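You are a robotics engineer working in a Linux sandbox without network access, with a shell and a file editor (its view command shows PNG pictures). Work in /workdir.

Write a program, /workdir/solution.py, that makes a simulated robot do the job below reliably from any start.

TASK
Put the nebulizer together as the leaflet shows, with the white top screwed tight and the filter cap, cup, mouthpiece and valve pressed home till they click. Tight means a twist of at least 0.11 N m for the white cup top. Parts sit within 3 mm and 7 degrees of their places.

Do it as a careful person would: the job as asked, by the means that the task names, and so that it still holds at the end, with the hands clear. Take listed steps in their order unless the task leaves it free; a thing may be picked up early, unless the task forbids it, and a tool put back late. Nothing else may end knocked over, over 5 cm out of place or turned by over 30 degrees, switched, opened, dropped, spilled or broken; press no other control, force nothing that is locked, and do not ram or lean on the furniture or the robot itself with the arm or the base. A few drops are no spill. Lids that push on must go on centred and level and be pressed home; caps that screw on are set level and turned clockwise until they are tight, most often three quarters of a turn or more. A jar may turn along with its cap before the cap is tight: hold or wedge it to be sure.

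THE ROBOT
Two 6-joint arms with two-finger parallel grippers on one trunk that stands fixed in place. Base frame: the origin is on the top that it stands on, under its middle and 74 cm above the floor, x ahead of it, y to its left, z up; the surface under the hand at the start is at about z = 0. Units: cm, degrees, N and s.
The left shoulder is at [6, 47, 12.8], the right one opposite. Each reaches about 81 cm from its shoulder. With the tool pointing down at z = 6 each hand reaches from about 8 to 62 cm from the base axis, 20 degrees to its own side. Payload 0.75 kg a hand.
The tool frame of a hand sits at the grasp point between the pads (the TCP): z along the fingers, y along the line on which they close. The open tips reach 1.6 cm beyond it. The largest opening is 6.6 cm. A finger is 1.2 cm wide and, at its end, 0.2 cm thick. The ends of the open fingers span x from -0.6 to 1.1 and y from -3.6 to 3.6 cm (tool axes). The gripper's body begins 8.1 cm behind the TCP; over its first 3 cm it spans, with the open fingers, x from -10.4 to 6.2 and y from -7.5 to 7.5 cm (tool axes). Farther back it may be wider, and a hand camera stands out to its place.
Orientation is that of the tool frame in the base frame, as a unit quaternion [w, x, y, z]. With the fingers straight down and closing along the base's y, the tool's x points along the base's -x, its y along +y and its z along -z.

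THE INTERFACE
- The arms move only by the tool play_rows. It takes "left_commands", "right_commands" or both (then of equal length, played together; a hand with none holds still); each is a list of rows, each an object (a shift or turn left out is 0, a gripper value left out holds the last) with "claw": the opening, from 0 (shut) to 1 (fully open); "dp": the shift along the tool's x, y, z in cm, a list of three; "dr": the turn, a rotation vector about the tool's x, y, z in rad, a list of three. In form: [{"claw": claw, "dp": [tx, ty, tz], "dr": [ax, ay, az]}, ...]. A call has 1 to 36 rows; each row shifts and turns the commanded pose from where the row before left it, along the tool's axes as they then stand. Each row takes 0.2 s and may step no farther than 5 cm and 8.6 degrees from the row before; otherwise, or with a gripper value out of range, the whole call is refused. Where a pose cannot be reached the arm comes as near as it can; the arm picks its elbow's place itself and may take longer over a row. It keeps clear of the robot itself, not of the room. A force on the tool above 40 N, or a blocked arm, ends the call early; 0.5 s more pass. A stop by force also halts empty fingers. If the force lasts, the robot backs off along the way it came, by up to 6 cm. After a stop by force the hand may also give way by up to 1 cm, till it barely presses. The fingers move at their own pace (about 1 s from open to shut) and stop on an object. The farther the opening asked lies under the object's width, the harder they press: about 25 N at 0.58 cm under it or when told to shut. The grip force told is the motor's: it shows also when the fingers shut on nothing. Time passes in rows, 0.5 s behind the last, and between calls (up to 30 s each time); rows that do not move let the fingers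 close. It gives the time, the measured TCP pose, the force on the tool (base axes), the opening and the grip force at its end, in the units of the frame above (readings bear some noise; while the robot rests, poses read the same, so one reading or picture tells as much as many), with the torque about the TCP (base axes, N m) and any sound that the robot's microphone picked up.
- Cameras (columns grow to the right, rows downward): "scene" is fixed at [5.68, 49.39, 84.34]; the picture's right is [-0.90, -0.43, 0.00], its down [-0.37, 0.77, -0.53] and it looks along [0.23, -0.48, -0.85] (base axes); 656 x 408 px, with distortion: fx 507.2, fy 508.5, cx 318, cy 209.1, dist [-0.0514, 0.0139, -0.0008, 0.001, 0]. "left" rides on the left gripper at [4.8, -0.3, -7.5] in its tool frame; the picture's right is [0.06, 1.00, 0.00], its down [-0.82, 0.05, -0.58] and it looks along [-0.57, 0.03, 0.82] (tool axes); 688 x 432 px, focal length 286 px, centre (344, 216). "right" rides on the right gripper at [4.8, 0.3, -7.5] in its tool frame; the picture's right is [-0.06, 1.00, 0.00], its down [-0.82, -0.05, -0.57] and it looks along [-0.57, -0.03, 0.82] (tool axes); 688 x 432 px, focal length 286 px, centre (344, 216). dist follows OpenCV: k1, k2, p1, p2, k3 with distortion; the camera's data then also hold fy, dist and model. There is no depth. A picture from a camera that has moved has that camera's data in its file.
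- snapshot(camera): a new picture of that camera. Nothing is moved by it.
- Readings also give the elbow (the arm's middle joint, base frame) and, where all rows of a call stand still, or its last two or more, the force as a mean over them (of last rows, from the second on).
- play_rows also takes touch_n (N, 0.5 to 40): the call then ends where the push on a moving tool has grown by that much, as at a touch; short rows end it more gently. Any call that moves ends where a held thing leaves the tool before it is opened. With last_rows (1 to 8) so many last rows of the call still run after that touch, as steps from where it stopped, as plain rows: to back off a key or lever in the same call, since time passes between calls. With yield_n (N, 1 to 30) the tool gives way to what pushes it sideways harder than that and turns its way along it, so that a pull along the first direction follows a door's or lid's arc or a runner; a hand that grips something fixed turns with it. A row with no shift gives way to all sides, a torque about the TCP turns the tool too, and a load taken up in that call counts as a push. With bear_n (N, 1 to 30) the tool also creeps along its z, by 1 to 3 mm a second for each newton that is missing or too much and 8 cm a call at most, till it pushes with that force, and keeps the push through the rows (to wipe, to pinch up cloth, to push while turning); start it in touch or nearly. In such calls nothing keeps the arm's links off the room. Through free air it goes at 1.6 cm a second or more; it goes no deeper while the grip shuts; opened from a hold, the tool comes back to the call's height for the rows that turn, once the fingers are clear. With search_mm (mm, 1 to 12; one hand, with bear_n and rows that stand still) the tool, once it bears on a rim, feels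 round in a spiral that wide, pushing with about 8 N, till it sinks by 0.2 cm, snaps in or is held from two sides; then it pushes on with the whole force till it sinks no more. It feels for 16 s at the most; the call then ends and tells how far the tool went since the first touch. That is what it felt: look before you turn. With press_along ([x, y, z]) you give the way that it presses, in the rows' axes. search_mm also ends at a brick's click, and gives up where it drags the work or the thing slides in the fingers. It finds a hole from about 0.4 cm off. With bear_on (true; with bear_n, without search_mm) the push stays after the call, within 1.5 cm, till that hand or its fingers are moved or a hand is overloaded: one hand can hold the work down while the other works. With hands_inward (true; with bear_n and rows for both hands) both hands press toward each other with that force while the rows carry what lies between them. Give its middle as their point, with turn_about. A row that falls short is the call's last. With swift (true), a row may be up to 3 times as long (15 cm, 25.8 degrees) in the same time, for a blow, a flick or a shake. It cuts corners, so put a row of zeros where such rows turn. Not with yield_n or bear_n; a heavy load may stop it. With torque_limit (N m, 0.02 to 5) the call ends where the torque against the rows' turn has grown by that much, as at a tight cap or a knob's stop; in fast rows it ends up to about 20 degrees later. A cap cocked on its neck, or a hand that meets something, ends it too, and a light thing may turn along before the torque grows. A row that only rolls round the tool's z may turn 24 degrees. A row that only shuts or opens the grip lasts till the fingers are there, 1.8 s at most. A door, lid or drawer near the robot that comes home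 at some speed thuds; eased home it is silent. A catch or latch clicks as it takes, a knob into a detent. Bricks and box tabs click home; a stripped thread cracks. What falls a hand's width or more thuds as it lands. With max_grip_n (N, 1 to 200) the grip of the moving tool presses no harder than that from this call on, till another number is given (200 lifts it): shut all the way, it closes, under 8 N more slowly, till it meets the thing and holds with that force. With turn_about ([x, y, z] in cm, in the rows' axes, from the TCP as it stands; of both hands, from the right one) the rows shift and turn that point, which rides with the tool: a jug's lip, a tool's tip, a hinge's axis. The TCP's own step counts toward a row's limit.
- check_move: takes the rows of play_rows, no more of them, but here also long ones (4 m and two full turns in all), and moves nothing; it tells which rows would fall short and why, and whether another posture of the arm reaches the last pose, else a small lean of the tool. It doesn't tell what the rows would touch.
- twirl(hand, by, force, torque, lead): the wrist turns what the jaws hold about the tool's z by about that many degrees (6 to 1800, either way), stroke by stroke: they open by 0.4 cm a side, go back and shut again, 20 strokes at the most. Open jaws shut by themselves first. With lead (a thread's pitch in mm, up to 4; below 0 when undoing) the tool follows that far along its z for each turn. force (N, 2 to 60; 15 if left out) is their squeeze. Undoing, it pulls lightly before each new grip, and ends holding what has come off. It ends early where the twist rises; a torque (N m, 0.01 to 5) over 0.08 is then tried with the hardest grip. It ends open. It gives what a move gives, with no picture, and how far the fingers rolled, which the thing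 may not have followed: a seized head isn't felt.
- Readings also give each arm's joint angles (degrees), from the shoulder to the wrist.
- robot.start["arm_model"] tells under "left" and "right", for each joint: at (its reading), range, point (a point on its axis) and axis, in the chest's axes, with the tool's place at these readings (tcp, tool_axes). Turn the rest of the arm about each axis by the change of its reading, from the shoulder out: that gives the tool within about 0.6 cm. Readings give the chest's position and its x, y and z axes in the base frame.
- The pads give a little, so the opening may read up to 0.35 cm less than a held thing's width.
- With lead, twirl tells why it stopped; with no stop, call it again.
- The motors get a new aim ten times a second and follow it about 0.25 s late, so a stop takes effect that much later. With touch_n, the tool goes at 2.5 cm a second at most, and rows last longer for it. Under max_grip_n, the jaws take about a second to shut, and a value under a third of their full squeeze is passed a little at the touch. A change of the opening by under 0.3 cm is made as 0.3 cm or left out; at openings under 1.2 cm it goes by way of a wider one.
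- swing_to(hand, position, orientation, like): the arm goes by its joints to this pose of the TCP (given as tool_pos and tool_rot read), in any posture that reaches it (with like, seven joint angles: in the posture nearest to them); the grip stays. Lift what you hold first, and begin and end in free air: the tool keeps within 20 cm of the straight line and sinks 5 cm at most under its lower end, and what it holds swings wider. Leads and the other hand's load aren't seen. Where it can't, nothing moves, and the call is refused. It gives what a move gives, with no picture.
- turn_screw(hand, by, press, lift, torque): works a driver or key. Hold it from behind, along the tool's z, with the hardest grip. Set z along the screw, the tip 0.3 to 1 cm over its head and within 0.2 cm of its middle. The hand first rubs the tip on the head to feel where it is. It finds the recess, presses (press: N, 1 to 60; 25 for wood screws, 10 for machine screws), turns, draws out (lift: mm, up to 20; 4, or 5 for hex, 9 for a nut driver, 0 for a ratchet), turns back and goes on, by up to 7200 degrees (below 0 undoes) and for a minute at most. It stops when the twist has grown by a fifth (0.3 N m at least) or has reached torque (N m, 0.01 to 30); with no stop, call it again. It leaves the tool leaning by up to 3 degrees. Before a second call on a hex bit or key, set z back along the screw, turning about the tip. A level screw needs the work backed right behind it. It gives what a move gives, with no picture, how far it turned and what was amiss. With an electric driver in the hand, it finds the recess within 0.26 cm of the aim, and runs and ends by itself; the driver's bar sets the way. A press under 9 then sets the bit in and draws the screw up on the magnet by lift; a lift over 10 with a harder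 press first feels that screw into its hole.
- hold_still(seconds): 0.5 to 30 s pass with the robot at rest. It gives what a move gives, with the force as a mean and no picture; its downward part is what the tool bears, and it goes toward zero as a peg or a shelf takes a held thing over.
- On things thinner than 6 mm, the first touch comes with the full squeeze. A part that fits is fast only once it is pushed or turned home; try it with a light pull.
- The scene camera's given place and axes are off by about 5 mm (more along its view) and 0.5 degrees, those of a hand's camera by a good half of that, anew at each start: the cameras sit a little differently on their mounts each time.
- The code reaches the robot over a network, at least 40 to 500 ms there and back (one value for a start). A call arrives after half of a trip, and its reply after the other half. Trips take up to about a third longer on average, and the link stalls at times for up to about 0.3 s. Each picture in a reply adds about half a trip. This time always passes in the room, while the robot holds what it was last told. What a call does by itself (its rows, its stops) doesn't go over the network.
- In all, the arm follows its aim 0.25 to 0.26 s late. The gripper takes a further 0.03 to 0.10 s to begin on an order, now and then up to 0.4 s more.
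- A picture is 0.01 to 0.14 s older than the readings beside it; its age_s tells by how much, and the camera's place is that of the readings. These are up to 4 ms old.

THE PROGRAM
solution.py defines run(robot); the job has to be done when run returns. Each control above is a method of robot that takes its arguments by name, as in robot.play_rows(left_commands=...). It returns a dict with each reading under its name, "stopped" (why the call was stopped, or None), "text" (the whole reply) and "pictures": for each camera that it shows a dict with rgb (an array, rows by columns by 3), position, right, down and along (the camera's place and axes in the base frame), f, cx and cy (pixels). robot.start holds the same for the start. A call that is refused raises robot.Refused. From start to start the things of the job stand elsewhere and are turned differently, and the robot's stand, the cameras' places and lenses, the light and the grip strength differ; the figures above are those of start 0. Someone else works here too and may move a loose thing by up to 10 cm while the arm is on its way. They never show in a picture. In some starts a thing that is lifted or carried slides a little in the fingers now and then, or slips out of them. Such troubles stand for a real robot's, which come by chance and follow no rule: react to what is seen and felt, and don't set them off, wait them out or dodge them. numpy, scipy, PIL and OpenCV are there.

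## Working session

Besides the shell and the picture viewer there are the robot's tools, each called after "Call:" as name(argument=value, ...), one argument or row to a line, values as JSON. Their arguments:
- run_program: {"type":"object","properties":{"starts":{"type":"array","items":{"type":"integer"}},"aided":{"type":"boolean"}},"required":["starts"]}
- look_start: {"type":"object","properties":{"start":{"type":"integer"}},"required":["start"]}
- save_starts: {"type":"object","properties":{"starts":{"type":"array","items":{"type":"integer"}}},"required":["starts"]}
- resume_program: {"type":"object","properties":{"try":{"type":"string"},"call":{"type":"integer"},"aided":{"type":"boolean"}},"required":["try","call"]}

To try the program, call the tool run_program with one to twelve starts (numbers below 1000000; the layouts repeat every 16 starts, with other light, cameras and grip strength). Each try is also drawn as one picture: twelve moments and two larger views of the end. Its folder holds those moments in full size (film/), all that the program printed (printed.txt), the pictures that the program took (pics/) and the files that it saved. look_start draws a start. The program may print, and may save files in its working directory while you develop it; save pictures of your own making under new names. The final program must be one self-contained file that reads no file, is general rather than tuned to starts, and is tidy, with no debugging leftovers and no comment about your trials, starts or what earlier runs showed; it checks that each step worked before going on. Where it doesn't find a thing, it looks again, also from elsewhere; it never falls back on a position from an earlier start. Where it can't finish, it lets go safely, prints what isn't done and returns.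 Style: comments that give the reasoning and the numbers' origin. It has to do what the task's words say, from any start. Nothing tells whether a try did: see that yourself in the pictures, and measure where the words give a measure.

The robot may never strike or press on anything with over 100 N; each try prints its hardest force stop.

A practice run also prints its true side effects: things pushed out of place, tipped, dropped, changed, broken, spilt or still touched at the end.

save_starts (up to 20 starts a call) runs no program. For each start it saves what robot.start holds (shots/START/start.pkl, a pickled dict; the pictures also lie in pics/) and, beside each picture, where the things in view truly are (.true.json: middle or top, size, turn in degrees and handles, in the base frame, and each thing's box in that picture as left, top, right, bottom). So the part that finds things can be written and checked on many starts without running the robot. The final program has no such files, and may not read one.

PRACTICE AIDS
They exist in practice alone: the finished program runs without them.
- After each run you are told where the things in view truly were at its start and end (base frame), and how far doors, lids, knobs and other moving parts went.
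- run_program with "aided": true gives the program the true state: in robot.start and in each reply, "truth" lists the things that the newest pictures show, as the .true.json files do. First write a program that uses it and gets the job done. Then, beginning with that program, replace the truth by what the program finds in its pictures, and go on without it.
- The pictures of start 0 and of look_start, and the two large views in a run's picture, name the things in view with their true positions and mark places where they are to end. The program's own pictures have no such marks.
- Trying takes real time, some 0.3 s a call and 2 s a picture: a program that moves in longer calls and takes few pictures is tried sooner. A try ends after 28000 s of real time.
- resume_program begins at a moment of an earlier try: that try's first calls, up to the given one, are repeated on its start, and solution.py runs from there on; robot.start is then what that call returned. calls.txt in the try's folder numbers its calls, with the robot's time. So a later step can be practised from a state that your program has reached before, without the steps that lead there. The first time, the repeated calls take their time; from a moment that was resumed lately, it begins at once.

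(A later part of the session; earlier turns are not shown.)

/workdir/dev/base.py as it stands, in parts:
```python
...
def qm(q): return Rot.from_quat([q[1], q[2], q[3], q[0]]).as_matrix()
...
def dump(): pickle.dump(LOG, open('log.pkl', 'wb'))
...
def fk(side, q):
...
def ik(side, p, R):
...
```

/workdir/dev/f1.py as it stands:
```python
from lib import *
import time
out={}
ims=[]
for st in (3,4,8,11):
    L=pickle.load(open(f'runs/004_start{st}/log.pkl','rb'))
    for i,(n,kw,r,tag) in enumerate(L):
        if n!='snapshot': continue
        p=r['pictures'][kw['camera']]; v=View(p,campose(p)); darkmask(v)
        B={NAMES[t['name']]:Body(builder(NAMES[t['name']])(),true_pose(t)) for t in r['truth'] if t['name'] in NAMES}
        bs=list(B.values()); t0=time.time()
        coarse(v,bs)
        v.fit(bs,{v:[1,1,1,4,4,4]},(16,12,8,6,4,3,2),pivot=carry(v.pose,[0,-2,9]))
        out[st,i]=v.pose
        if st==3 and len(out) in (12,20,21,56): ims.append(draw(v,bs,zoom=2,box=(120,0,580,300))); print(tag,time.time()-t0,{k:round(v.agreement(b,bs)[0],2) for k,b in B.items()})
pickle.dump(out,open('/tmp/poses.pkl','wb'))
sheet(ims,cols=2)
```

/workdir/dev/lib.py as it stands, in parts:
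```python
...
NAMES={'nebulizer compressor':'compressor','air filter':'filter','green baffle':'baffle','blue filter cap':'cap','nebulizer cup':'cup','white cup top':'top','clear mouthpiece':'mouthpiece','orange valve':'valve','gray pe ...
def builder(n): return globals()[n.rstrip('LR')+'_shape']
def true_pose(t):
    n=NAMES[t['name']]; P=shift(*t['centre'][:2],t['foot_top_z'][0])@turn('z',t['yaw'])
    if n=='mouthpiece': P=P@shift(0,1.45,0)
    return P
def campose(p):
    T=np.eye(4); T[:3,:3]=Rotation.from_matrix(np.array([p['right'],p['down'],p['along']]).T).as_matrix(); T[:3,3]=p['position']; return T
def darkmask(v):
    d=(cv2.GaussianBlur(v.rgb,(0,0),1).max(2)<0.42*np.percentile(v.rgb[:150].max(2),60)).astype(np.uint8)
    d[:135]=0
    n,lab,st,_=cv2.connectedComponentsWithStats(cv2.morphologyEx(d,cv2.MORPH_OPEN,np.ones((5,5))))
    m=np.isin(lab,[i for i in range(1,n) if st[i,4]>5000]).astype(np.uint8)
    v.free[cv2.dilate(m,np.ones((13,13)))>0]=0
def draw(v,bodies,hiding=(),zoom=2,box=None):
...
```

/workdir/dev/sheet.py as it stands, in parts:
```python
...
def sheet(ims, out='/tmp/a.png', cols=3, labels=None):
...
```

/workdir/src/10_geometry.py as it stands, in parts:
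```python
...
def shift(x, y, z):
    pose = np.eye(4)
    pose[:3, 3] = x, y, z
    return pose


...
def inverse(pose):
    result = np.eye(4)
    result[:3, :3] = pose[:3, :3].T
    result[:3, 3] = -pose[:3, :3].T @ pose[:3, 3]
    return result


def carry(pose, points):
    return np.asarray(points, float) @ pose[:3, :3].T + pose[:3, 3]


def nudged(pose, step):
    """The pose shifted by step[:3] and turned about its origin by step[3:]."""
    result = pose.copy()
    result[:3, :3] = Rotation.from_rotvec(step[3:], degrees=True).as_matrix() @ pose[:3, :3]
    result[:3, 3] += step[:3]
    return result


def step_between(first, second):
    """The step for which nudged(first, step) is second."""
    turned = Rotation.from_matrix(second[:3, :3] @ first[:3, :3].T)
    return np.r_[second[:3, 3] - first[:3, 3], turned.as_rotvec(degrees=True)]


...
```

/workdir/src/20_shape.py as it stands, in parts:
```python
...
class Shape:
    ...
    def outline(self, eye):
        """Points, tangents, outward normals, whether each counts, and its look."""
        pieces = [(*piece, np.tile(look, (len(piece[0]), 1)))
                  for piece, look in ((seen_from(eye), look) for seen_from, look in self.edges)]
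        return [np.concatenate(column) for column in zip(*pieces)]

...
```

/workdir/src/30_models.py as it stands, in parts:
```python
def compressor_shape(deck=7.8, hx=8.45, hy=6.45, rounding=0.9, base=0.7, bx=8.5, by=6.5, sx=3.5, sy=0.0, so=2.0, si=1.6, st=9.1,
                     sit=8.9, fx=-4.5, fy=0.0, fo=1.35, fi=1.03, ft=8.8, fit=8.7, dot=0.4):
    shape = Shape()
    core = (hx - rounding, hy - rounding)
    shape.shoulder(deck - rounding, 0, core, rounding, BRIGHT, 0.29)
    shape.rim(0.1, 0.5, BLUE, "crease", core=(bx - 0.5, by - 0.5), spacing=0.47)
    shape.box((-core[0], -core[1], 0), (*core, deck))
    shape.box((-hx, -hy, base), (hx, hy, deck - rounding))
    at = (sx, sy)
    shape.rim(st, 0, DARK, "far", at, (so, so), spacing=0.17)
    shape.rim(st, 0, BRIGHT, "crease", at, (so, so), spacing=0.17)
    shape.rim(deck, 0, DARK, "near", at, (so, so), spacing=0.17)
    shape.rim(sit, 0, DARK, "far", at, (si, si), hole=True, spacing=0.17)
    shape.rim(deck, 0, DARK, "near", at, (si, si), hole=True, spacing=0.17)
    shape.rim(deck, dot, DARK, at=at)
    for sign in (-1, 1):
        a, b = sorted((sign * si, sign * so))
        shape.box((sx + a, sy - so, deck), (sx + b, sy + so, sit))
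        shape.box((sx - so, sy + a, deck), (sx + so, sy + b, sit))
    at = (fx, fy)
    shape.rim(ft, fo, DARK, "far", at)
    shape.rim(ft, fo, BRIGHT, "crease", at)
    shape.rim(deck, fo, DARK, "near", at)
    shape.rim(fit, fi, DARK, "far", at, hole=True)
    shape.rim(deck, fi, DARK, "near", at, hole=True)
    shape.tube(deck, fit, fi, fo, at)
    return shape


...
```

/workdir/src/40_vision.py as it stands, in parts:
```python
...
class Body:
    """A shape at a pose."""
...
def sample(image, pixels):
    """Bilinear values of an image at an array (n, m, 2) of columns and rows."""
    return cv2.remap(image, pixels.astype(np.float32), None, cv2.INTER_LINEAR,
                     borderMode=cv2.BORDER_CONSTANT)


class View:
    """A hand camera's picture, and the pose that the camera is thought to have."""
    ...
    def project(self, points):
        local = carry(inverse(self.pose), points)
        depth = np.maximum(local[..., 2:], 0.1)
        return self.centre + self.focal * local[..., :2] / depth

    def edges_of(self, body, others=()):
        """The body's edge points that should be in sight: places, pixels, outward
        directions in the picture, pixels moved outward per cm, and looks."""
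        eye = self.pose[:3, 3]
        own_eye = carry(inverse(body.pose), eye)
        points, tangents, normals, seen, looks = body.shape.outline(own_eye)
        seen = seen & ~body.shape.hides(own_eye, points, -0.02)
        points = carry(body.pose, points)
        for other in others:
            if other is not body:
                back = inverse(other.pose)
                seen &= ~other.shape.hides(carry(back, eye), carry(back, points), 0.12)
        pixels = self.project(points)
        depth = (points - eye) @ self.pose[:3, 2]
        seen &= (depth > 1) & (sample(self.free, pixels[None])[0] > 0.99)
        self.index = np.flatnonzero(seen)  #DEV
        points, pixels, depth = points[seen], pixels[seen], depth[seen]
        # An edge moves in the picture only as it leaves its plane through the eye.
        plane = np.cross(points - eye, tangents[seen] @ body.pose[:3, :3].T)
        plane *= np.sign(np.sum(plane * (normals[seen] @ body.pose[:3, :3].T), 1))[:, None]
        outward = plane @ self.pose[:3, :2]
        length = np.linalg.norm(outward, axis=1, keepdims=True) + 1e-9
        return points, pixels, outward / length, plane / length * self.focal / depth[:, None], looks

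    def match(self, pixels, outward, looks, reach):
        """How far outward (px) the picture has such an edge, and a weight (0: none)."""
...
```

View /tmp/a.png

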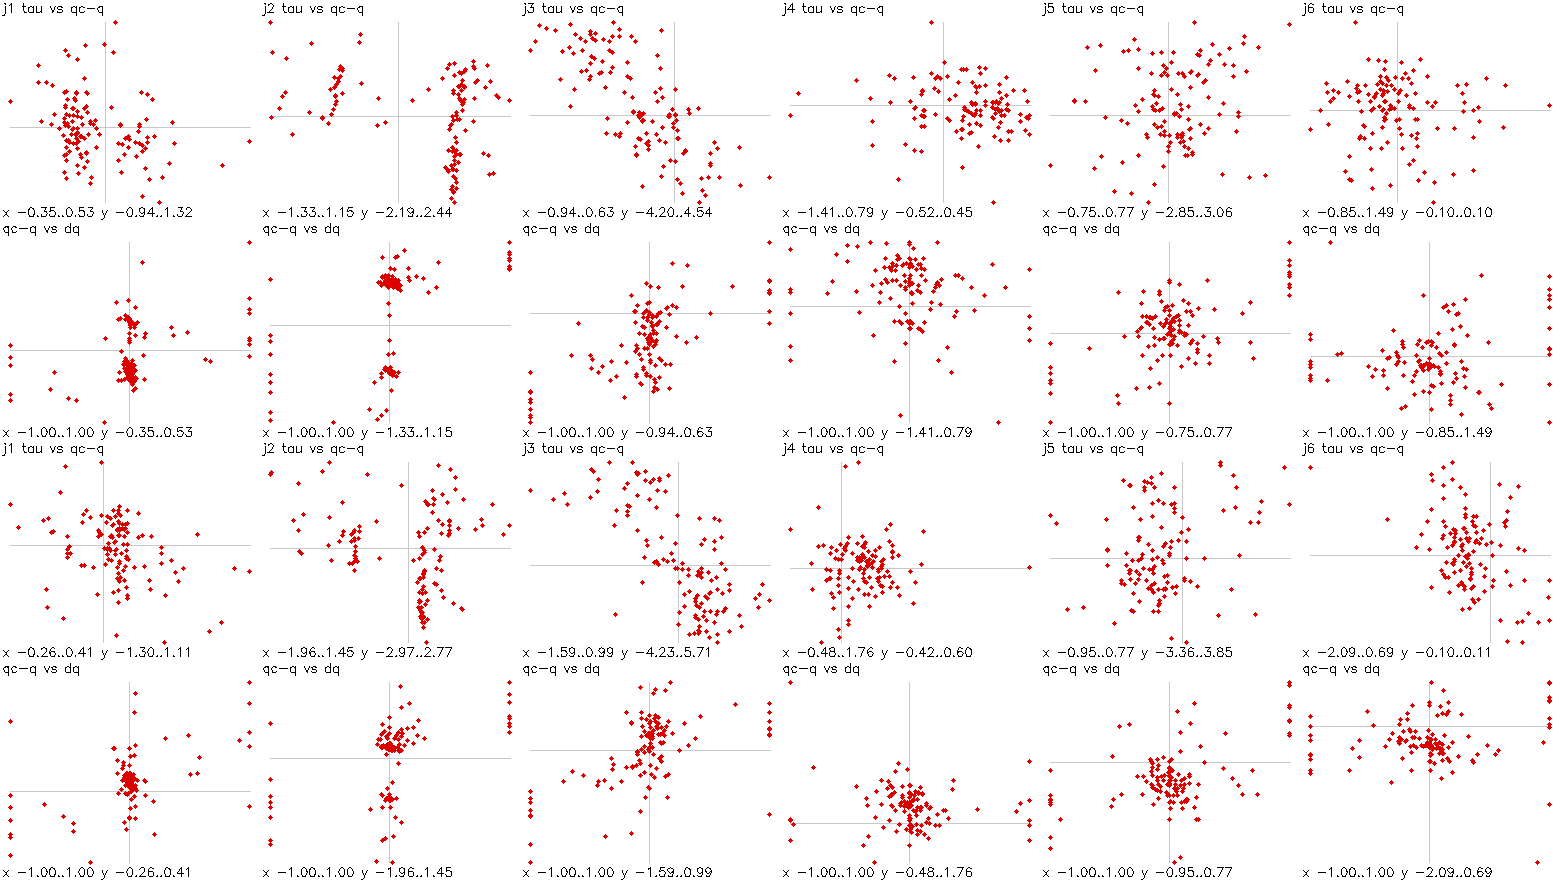

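```bash
cd /workdir && sed -i 's/points, pixels, depth = points\[seen\], pixels\[seen\], depth\[seen\]/points, pixels, depth, looks = points[seen], pixels[seen], depth[seen], looks[seen]/' src/40_vision.py && rm /tmp/a.png; time python3 dev/f1.py
```

```text
tray 0.16414332389831543 {'compressor': 0.71, 'filter': 0.96, 'baffle': 0.0, 'cap': 0.93, 'cup': 0.68, 'top': 0.0, 'mouthpiece': 0.0, 'valve': 0.0, 'trayL': 0.82, 'trayR': 0.0}
comp 0.16317319869995117 {'compressor': 0.62, 'filter': 0.0, 'baffle': 0.0, 'cap': 0.0, 'cup': 0.0, 'top': 0.93, 'mouthpiece': 0.92, 'valve': 0.0, 'trayL': 0.0, 'trayR': 0.63}
comp 0.16757559776306152 {'compressor': 0.53, 'filter': 0.0, 'baffle': 0.25, 'cap': 0.0, 'cup': 0.0, 'top': 1.0, 'mouthpiece': 0.89, 'valve': 0.0, 'trayL': 0.86, 'trayR': 0.16}
tray 0.16832304000854492 {'compressor': 0.57, 'filter': 0.0, 'baffle': 0.64, 'cap': 0.0, 'cup': 0.44, 'top': 0.95, 'mouthpiece': 0.47, 'valve': 0.0, 'trayR': 0.99, 'trayL': 0.6}
real	0m59.181s
user	0m59.844s
sys	0m0.959s
```

View /tmp/a.png

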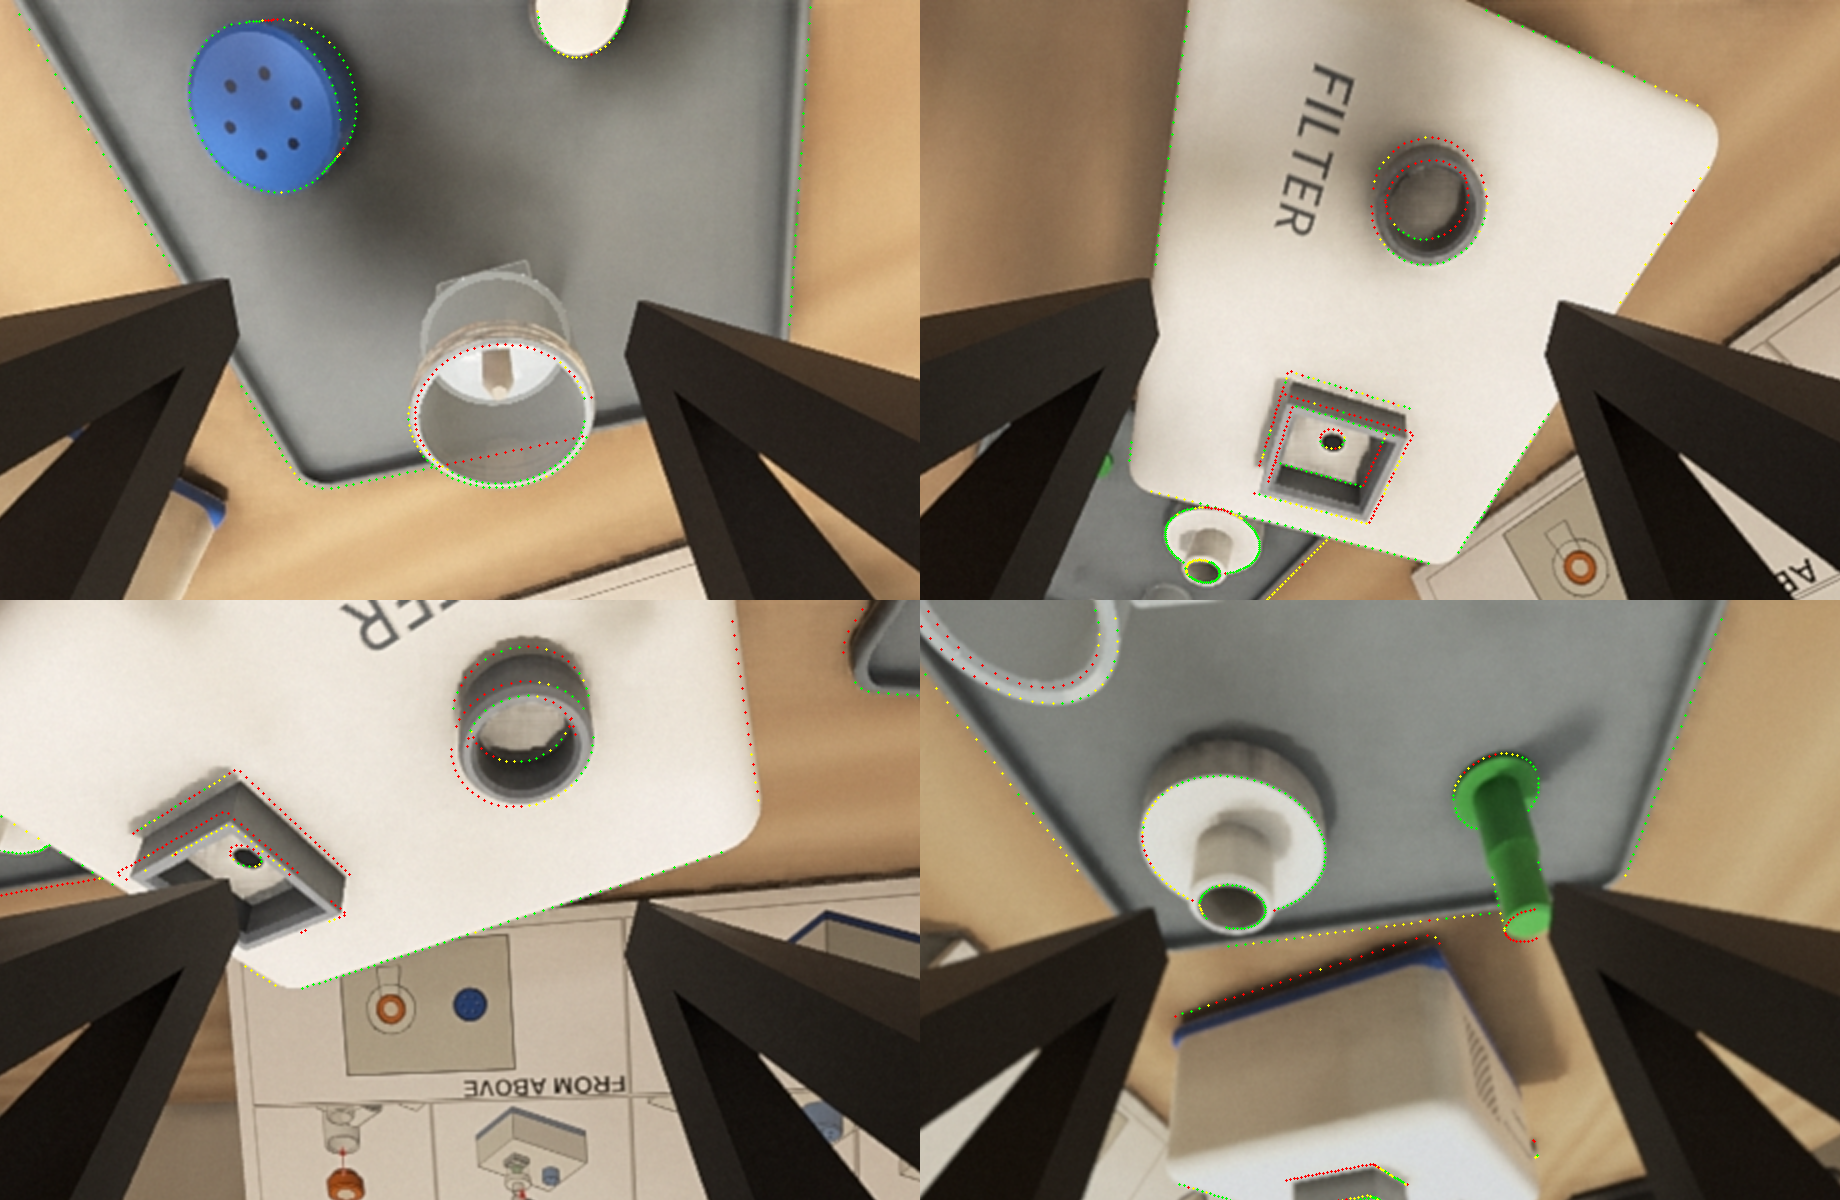

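```bash
cd /workdir && python3 - <<'EOF'
s=open('src/30_models.py').read()
s=s.replace("deck=7.8, hx=8.45, hy=6.45, rounding=0.9, base=0.7,","deck=7.8, hx=8.45, hy=6.45, rounding=0.9, base=0.3,").replace("so=2.0, si=1.6","so=1.85, si=1.45").replace("dot=0.4)","dot=0.3)").replace("fo=1.35, fi=1.03","fo=1.3, fi=1.0")
s=s.replace("shape.rim(0.1, 0.5, BLUE","shape.rim(base, 0.5, BLUE").replace("r2=0.6","r2=0.5")
open('src/30_models.py','w').write(s)
EOF
cat > dev/ba.py <<'EOF'
from lib import *
import inspect
def adjust(frames, poses, free, reaches, fixed=(), body_sig=None, cam_sig=(1,1,1,4,4,4), verbose=True):
    """frames: list of (view, [keys]); poses: key->(name, pose). free: names whose dims are fitted"""
    base=lambda n:n.rstrip('LR')
    names=sorted({base(n) for n,_ in poses.values()})
    dims={n:{k:p.default for k,p in inspect.signature(builder(n)).parameters.items() if isinstance(p.default,float)} for n in names}
    d0={n:dict(d) for n,d in dims.items()}
    di={}
    for n in free:
        for k in dims[n]:
            if (n,k) not in fixed: di[n,k]=len(di)
    B={k:Body(None,p.copy()) for k,(n,p) in poses.items()}; bi={k:len(di)+6*i for i,k in enumerate(B)}; N=len(di)+6*len(B)
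    sig=lambda k: np.array(body_sig(k) if body_sig else [.04,.04,.03,.01,.01,.3])
    for reach in reaches:
        S={n:builder(n)(**dims[n]) for n in names}
        dS={nk:[builder(nk[0])(**{**dims[nk[0]],nk[1]:dims[nk[0]][nk[1]]+e}) for e in (1e-5,-1e-5)] for nk in di}
        for k in B: B[k].shape=S[base(poses[k][0])]
        H=np.zeros((N,N)); g=np.zeros(N); keep=[]; res={}
        for nk,i in di.items(): H[i,i]=1/.1**2; g[i]=(d0[nk[0]][nk[1]]-dims[nk[0]][nk[1]])/.1**2
        for k,i in bi.items(): H[range(i,i+6),range(i,i+6)]=1/sig(k)**2; g[i:i+6]=step_between(B[k].pose,poses[k][1])/sig(k)**2
        for v,keys in frames:
            bs=[B[k] for k in keys]; Js=[];Cs=[];ds=[];ws=[]
            for k in keys:
                b=B[k]; n=base(poses[k][0]); P,px,out,gain,looks=v.edges_of(b,bs); idx=v.index
                if len(P)<5: continue
                d,w=v.match(px,out,looks,reach); res.setdefault(n,[]).append(np.where(w>0,d,9)); J=np.zeros((len(P),N)); eye=carry(inverse(b.pose),v.pose[:3,3]); P0=b.shape.outline(eye)[0]
                for nk,i in di.items():
                    if nk[0]!=n: continue
                    for sh,e in zip(dS[nk],(1e-5,-1e-5)):
                        P1=sh.outline(eye)[0]
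                        if P1.shape==P0.shape and abs(P1-P0).max()<1e-2: J[:,i]=np.sum(gain*((P1-P0)[idx]@b.pose[:3,:3].T),1)/e; break
                J[:,bi[k]:bi[k]+6]=np.c_[gain,np.radians(np.cross(P-b.pose[:3,3],gain))]
                dist=np.linalg.norm(P-v.pose[:3,3],axis=1)
                Js.append(J); Cs.append(-np.c_[gain,np.radians(np.cross(P-v.pose[:3,3],gain))]); ds.append(d); ws.append(0.3*w/(1+(d/max(.5,reach/3))**2)*np.clip(17/dist,0,1)**3)
            if not Js: keep.append(None); continue
            J,C,d,w=map(np.concatenate,(Js,Cs,ds,ws))
            A=np.linalg.inv((C.T*w)@C+np.diag(1/np.array(cam_sig)**2)); X=(C.T*w)@J; c=(C.T*w)@d
            H+=(J.T*w)@J-X.T@A@X; g+=(J.T*w)@d-X.T@A@c; keep.append((A,X,c))
        x=np.linalg.solve(H,g)
        for (v,_),kp in zip(frames,keep):
            if kp: v.pose=nudged(v.pose,kp[0]@(kp[2]-kp[1]@x))
        for nk,i in di.items(): dims[nk[0]][nk[1]]+=x[i]
        for k,i in bi.items(): B[k].pose=nudged(B[k].pose,x[i:i+6])
    if verbose:
        print({n:round(float(np.mean(abs(np.concatenate(r))<.6)),2) for n,r in res.items()})
        for n in free: print(n,', '.join(f'{k}={x:.3f}' for k,x in dims[n].items()))
    return B,dims
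EOF
cat > dev/f2.py <<'EOF'
from ba import *
P=pickle.load(open('/tmp/poses.pkl','rb')); frames=[]; poses={}; ids=[]
for st in (3,4,8,11):
    L=pickle.load(open(f'runs/004_start{st}/log.pkl','rb'))
    for i,(n,kw,r,tag) in enumerate(L):
        if n!='snapshot' or tag[:3] in('jog','fin'): continue
        v=View(r['pictures'][kw['camera']],P[st,i]); darkmask(v); keys=[]
        for t in r['truth']:
            if t['name'] in NAMES:
                k=(st,NAMES[t['name']],tuple(t['centre'])); poses[k]=(NAMES[t['name']],true_pose(t)); keys.append(k)
        frames.append((v,keys)); ids.append((st,i))
B,dims=adjust(frames,poses,['compressor','tray','filter','cap','cup','baffle','top','mouthpiece','valve'],(6,5,4,3,3,2,2,2,2,2))
for k,(v,_) in zip(ids,frames): P[k]=v.pose
pickle.dump((P,{k:b.pose for k,b in B.items()},dims),open('dev/poses2.pkl','wb'))
acc=0;cnt=0
g=np.stack(np.meshgrid(np.arange(-9,9,.0125),np.arange(7,-7,-.0125)),-1); g=np.dstack([g,np.full(g.shape[:2],dims['compressor']['deck'])])
for v,keys in frames:
    k=[k for k in keys if k[1]=='compressor']
    if not k or np.linalg.norm(carry(B[k[0]].pose,[-4.5,-3,8])-v.pose[:3,3])>17: continue
    px=v.project(carry(B[k[0]].pose,g)); m=sample(v.free,px)[...,None]; acc=acc+sample(v.rgb,px)*m; cnt=cnt+m
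sheet([(acc/(cnt+1e-6)).astype(np.uint8)[380:940]],cols=1)
EOF
python3 dev/f1.py >/dev/null; time python3 dev/f2.py
```

```text
{'compressor': 0.74, 'filter': 0.96, 'baffle': 0.86, 'cap': 0.86, 'cup': 0.71, 'top': 0.95, 'mouthpiece': 0.7, 'valve': 0.85, 'tray': 0.83}
compressor deck=7.720, hx=8.481, hy=6.482, rounding=1.065, base=0.582, bx=8.466, by=6.479, sx=3.505, sy=-0.005, so=1.846, si=1.449, st=8.983, sit=8.785, fx=-4.498, fy=-0.008, fo=1.291, fi=0.959, ft=8.573, fit=8.387, dot=0.370
tray half=8.485, corner=1.245, top=0.924, foot=8.442, footz=0.280
filter r=0.912, h=1.919
cap r=1.645, h=2.208, low=-0.034
cup ro=2.078, ri=1.887, h=5.699
baffle r0=1.192, h0=0.180, r1=0.700, h1=3.000, r2=0.598, h=4.749
top r=2.502, h0=1.299, ro=1.050, ri=0.858, h=3.298
mouthpiece ro=1.431, ri=1.134, h=4.379
valve r=1.494, low=0.633, high=1.606, dot=0.820, h=1.754
real	0m58.822s
user	1m45.702s
sys	0m2.319s
```

View /tmp/a.png

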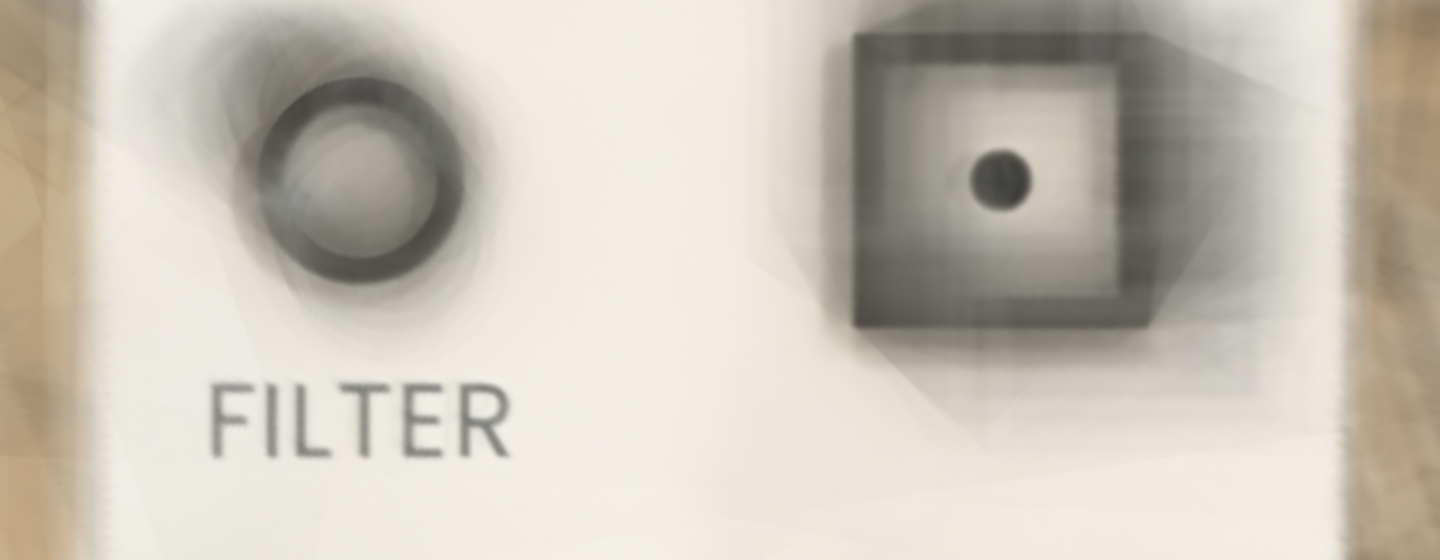

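```bash
cd /workdir && cat > dev/f3.py <<'EOF'
from lib import *
import base as bb
from scipy.optimize import least_squares
P,BP,dims=pickle.load(open('dev/poses2.pkl','rb'))
S={n:builder(n)(**d) for n,d in dims.items()}
def T(p,R): M=np.eye(4); M[:3,:3]=R; M[:3,3]=p; return M
data={}
for st in (3,4,8,11):
    L=pickle.load(open(f'runs/004_start{st}/log.pkl','rb'))
    for side in ('left','right'):
        D=[];Ms=[]
        for i,(n,kw,r,tag) in enumerate(L):
            if n=='play_rows': last=r
            if n!='snapshot' or kw['camera']!=side: continue
            p=r['pictures'][side]; Ms.append(inverse(T(last[side+'_tool_pos'],bb.qm(last[side+'_tool_rot'])))@campose(p))
            v=View(p,P[st,i]); darkmask(v)
            bs=[Body(S[NAMES[t['name']].rstrip('LR')],BP[st,NAMES[t['name']],tuple(t['centre'])]) for t in r['truth'] if t['name'] in NAMES]
            if tag[:3] in ('jog','fin'): v.fit(bs,{v:[1,1,1,4,4,4]},(5,4,3,2,2),pivot=v.pose[:3,3])
            D.append((tag,campose(p),v.pose,i,last[side+'_width']))
        M=nudged(Ms[0],np.median([step_between(Ms[0],m) for m in Ms],0)); data[st,side]=(M,D)
pickle.dump(data,open('dev/kin.pkl','wb'))
EOF
cat > dev/f4.py <<'EOF'
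from lib import *
import base as bb
from scipy.optimize import least_squares
def T(p,R): M=np.eye(4); M[:3,:3]=R; M[:3,3]=p; return M
data=pickle.load(open('dev/kin.pkl','rb'))
for (st,side),(M,D) in data.items():
    tools=[d[1]@inverse(M) for d in D]; Q=[bb.ik(side,t[:3,3],t[:3,:3]) for t in tools]; true=[shift(0,0,.09)@d[2] for d in D]
    raw=np.array([step_between(a,b@inverse(M)) for a,b in zip(tools,true)])
    def grav(q):
        p,R,J=bb.fk(side,q); c=-R[:,2]*12
        g=-(J[2]+np.cross(J[3:].T,c)[:,2])/50; return g
    def res(x,raw=False):
        Mx=nudged(M,x[6:12]); out=[]
        for q,t in zip(Q,true):
            p,R,J=bb.fk(side,q+x[:6]+x[12:18]*grav(q)); out.append(step_between(T(p+x[18:21],R),t@inverse(Mx)))
        out=np.array(out)
        return out if raw else np.r_[(out/[.05,.05,.05,.2,.2,.2]).ravel(),x/np.r_[[3]*6,[.3]*3,[.3]*3,[2]*6,[.3]*3]]
    s=least_squares(res,np.zeros(21),loss='soft_l1'); e=res(s.x,True)
    print(st,side,'raw',raw.mean(0),raw.std(0),'\n   off',s.x[:6],'mount',s.x[6:12],'grav',s.x[13:17],'base',s.x[18:],'\n   res',np.median(abs(e),0)*1.5)
    if (st,side)==(8,'left'):
        print(np.round(M,4).tolist())
        for d,a,b in zip(D,raw,e): print('  ',d[0],a,b)
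EOF
python3 dev/f3.py; python3 dev/f4.py
```

```text
3 left raw [ 0.31 -0.44  0.18 -1.37  0.36  0.62] [0.23 0.24 0.2  0.11 0.22 0.15] 
   off [-0.14 -0.27  0.41  1.17 -0.23  0.12] mount [-0.45  0.23  0.24 -0.03 -0.22 -0.01] grav [ 0.06 -0.91  0.18 -1.15] base [-0.04  0.02 -0.06] 
   res [0.02 0.02 0.01 0.04 0.04 0.04]
3 right raw [ 0.35 -0.1   0.04 -0.06  2.89 -1.38] [0.33 0.22 0.11 0.31 0.68 0.36] 
   off [-0.18 -1.34  1.71  1.61  1.6   1.09] mount [-0.49  0.21  0.2  -0.47  0.27 -0.  ] grav [ 0.34 -1.55  1.37  0.64] base [ 1.02 -0.02 -0.14] 
   res [0.03 0.03 0.02 0.09 0.06 0.06]
4 left raw [-0.06 -0.19 -0.21  0.84 -1.9  -1.32] [0.1  0.1  0.09 0.27 0.39 0.13] 
   off [ 0.21  0.04 -0.7  -1.61 -0.33 -0.79] mount [ 0.   -0.06 -0.07 -0.43  0.03  0.01] grav [ 0.47  0.79 -0.32 -0.09] base [-0.39 -0.16 -0.18] 
   res [0.01 0.02 0.02 0.04 0.05 0.1 ]
4 right raw [-0.53  0.05  0.08  0.35 -1.13  0.2 ] [0.25 0.23 0.09 0.19 0.16 0.14] 
   off [ 0.05 -0.01 -0.46 -0.65 -1.01 -0.01] mount [ 0.41  0.28 -0.26  0.28 -0.01 -0.02] grav [0.31 0.65 0.29 0.29] base [-0.47  0.06  0.01] 
   res [0.02 0.02 0.02 0.03 0.05 0.1 ]
8 left raw [-0.41 -0.52  0.17 -0.29 -1.92 -3.99] [0.19 0.13 0.09 0.59 0.76 0.32] 
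   off [ 0.01 -0.02 -0.84 -0.04 -1.19 -4.16] mount [ 0.08 -0.2  -0.04  0.12 -0.    0.04] grav [ 0.28  0.52  0.19 -0.66] base [-0.72 -0.01 -0.09] 
   res [0.04 0.03 0.03 0.11 0.15 0.08]
[[0.0603, -0.8169, -0.5736, 4.7627], [0.9982, 0.0495, 0.0345, -0.2831], [0.0002, -0.5746, 0.8184, -7.4993], [0.0, 0.0, 0.0, 1.0]]
   survey [-0.57 -0.55 -0.01 -1.64 -0.54 -4.2 ] [-0.01 -0.   -0.09  0.01 -0.14 -0.05]
   survey [-0.7  -0.53 -0.06 -1.65 -0.37 -4.18] [-0.07  0.02 -0.07 -0.   -0.18 -0.04]
   roll [-0.34 -0.58  0.13 -0.89 -1.13 -4.16] [ 0.02 -0.03  0.02  0.14  0.05  0.06]
   roll [-0.22 -0.66  0.13 -0.94 -1.34 -4.17] [-0.   -0.01  0.01  0.11 -0.05  0.05]
   roll [-0.04 -0.64  0.14 -0.92 -1.46 -4.15] [-0.01 -0.01  0.02  0.07 -0.09  0.07]
   roll [ 0.1  -0.48  0.12 -0.97 -1.39 -4.03] [ 0.03  0.01  0.01 -0.07  0.02  0.2 ]
   roll [-0.22 -0.68  0.14 -0.92 -1.33 -4.16] [-0.01 -0.02  0.02  0.12 -0.04  0.06]
   roll [-0.36 -0.38  0.13 -0.8  -1.19 -4.2 ] [ 0.02 -0.02  0.02  0.14 -0.03  0.02]
   roll [-0.28 -0.25  0.11 -0.72 -1.26 -4.17] [-0.01 -0.03 -0.    0.13 -0.08  0.05]
   roll [-0.1  -0.19  0.12 -0.87 -1.29 -4.13] [-0.01  0.01  0.   -0.07 -0.02  0.09]
   roll [-0.37 -0.4   0.14 -0.78 -1.16 -4.19] [ 0.01 -0.04  0.02  0.15 -0.01  0.04]
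   tray [-0.32 -0.56  0.11 -0.78 -1.2  -4.17] [ 0.01 -0.01 -0.01  0.14  0.08  0.07]
   tray [-0.37 -0.56  0.29  0.31 -2.16 -3.83] [-0.02 -0.01  0.    0.2  -0.03  0.19]
   tray [-0.41 -0.51  0.42  1.14 -2.7  -3.22] [-0.04  0.01  0.02  0.24  0.06  0.29]
   tray [-0.47 -0.84  0.19  0.58 -0.75 -4.14] [-0.03  0.02 -0.01  0.15 -0.    0.21]
   tray [-0.27 -0.12  0.2   0.27 -3.18 -3.22] [-0.01  0.01  0.02  0.14 -0.07  0.18]
   tray [-0.42 -0.51  0.32  0.29 -2.06 -3.98] [-0.01  0.    0.03  0.16  0.02  0.04]
   comp [-0.09 -0.59  0.02 -0.31 -1.93 -4.63] [ 0.5  -0.06 -0.22 -0.35  0.64 -0.94]
   comp [-0.62 -0.54  0.14 -0.51 -1.92 -4.14] [-0.05  0.02  0.02 -0.02 -0.2  -0.04]
   comp [-0.62 -0.54 -0.01 -1.13 -1.01 -4.32] [-0.03  0.01  0.01  0.01 -0.17 -0.1 ]
   comp [-0.34 -0.74  0.12  0.61 -0.04 -4.66] [ 0.31  0.05  0.03 -0.04  0.91 -0.4 ]
   comp [-0.43 -0.23  0.13 -0.84 -3.24 -3.22] [-0.01  0.03  0.03  0.02 -0.13 -0.03]
   comp [-0.18 -0.59  0.16  0.13 -2.64 -4.22] [ 0.43 -0.07 -0.15 -0.28  0.43 -0.94]
   comp [-0.61 -0.51  0.26  0.03 -2.55 -3.78] [-0.03  0.04  0.04  0.01 -0.09 -0.01]
   finger [-0.61 -0.5   0.26 -0.02 -2.56 -3.75] [-0.03  0.04  0.04 -0.04 -0.11  0.01]
   finger [-0.62 -0.52  0.24 -0.   -2.55 -3.73] [-0.03  0.03  0.02 -0.02 -0.1   0.03]
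   finger [-0.61 -0.53  0.24  0.02 -2.53 -3.76] [-0.02  0.01  0.02 -0.01 -0.09  0.01]
   finger [-0.61 -0.53  0.23 -0.01 -2.55 -3.77] [-0.03  0.02  0.01 -0.04 -0.1  -0.  ]
   finger [-0.6  -0.53  0.24  0.01 -2.54 -3.74] [-0.01  0.02  0.01 -0.01 -0.08  0.02]
   jog0 [-0.59 -0.52  0.21  0.08 -2.57 -3.74] [-0.03  0.02 -0.01 -0.04 -0.1   0.02]
   jog0 [-0.62 -0.53  0.24  0.01 -2.57 -3.72] [-0.03  0.01  0.01 -0.01 -0.11  0.03]
   jog1 [-0.3  -0.56  0.16 -0.11 -2.12 -4.24] [ 0.28 -0.02 -0.07 -0.1   0.35 -0.48]
   jog1 [-0.26 -0.57  0.15 -0.14 -2.02 -4.3 ] [ 0.33 -0.03 -0.08 -0.12  0.44 -0.55]
   jog2 [-0.63 -0.5   0.27  0.1  -2.68 -3.66] [-0.03  0.03  0.04 -0.02 -0.13  0.03]
   jog2 [-0.3  -0.58  0.12 -0.12 -2.08 -4.22] [ 0.29 -0.04 -0.11 -0.11  0.42 -0.48]
   jog3 [-0.62 -0.55  0.22  0.09 -2.47 -3.79] [-0.02 -0.    0.01 -0.02 -0.08  0.01]
   jog3 [-0.39 -0.55  0.17 -0.1  -2.23 -4.11] [ 0.2  -0.01 -0.05 -0.12  0.22 -0.35]
   jog4 [-0.31 -0.57  0.12 -0.06 -2.2  -4.16] [ 0.29 -0.03 -0.12 -0.15  0.38 -0.48]
   jog4 [-0.31 -0.57  0.15 -0.14 -2.15 -4.22] [ 0.28 -0.03 -0.08 -0.14  0.35 -0.48]
   jog5 [-0.62 -0.53  0.24 -0.   -2.58 -3.75] [-0.03  0.01  0.02 -0.02 -0.13  0.01]
   jog5 [-0.61 -0.54  0.23  0.01 -2.48 -3.74] [-0.02  0.    0.01  0.   -0.03  0.02]
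8 right raw [-0.35  0.4   0.23 -0.95 -2.1  -0.46] [0.35 0.3  0.16 0.56 0.74 0.53] 
   off [ 0.56 -2.1   2.18 -3.22 -1.11  2.14] mount [ 0.37  0.36 -0.26 -0.22 -0.06 -0.  ] grav [ 1.37 -1.04  3.96 -0.24] base [0.03 1.01 0.19] 
   res [0.08 0.04 0.04 0.14 0.6  0.23]
11 left raw [ 0.15 -0.17  0.06  2.4  -2.67 -3.86] [0.24 0.24 0.13 0.31 0.68 0.44] 
   off [ 1.05  0.21 -0.32 -3.36  0.52 -1.82] mount [-0.14 -0.04 -0.03  0.14 -0.02  0.02] grav [-0.04  0.28  0.77  0.27] base [ 0.06 -0.24  0.06] 
   res [0.01 0.02 0.02 0.03 0.08 0.06]
11 right raw [ 0.38 -0.77 -0.14 -1.38  2.31 -1.48] [0.16 0.15 0.23 0.29 0.29 0.34] 
   off [-0.24 -0.08 -0.17  1.    2.59  1.08] mount [ 0.08  0.01 -0.14 -0.11 -0.08  0.01] grav [-0.07  0.24 -0.29 -0.54] base [ 0.92 -0.04 -0.13] 
   res [0.02 0.01 0.01 0.03 0.04 0.07]
```

```bash
cd /workdir
cat > dev/f5.py <<'EOF'
from lib import *
P,BP,dims=pickle.load(open('dev/poses2.pkl','rb')); data=pickle.load(open('dev/kin.pkl','rb'))
S={n:builder(n)(**d) for n,d in dims.items()}; ims=[]
for st,side,ks in ((8,'left',(17,31)),(8,'right',(19,)),(4,'right',(26,))):
    L=pickle.load(open(f'runs/004_start{st}/log.pkl','rb'))
    for k in ks:
        d=data[st,side][1][k]; r=L[d[3]][2]; v=View(r['pictures'][side],d[2]); darkmask(v)
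        bs=[Body(S[NAMES[t['name']].rstrip('LR')],BP[st,NAMES[t['name']],tuple(t['centre'])]) for t in r['truth'] if t['name'] in NAMES]
        ims.append(draw(v,bs,zoom=1.3))
ims[3]=(255*(ims[3]/255)**.5).astype(np.uint8)
sheet(ims,cols=2)
EOF
python3 dev/f5.py
```

```text
(no output)
```

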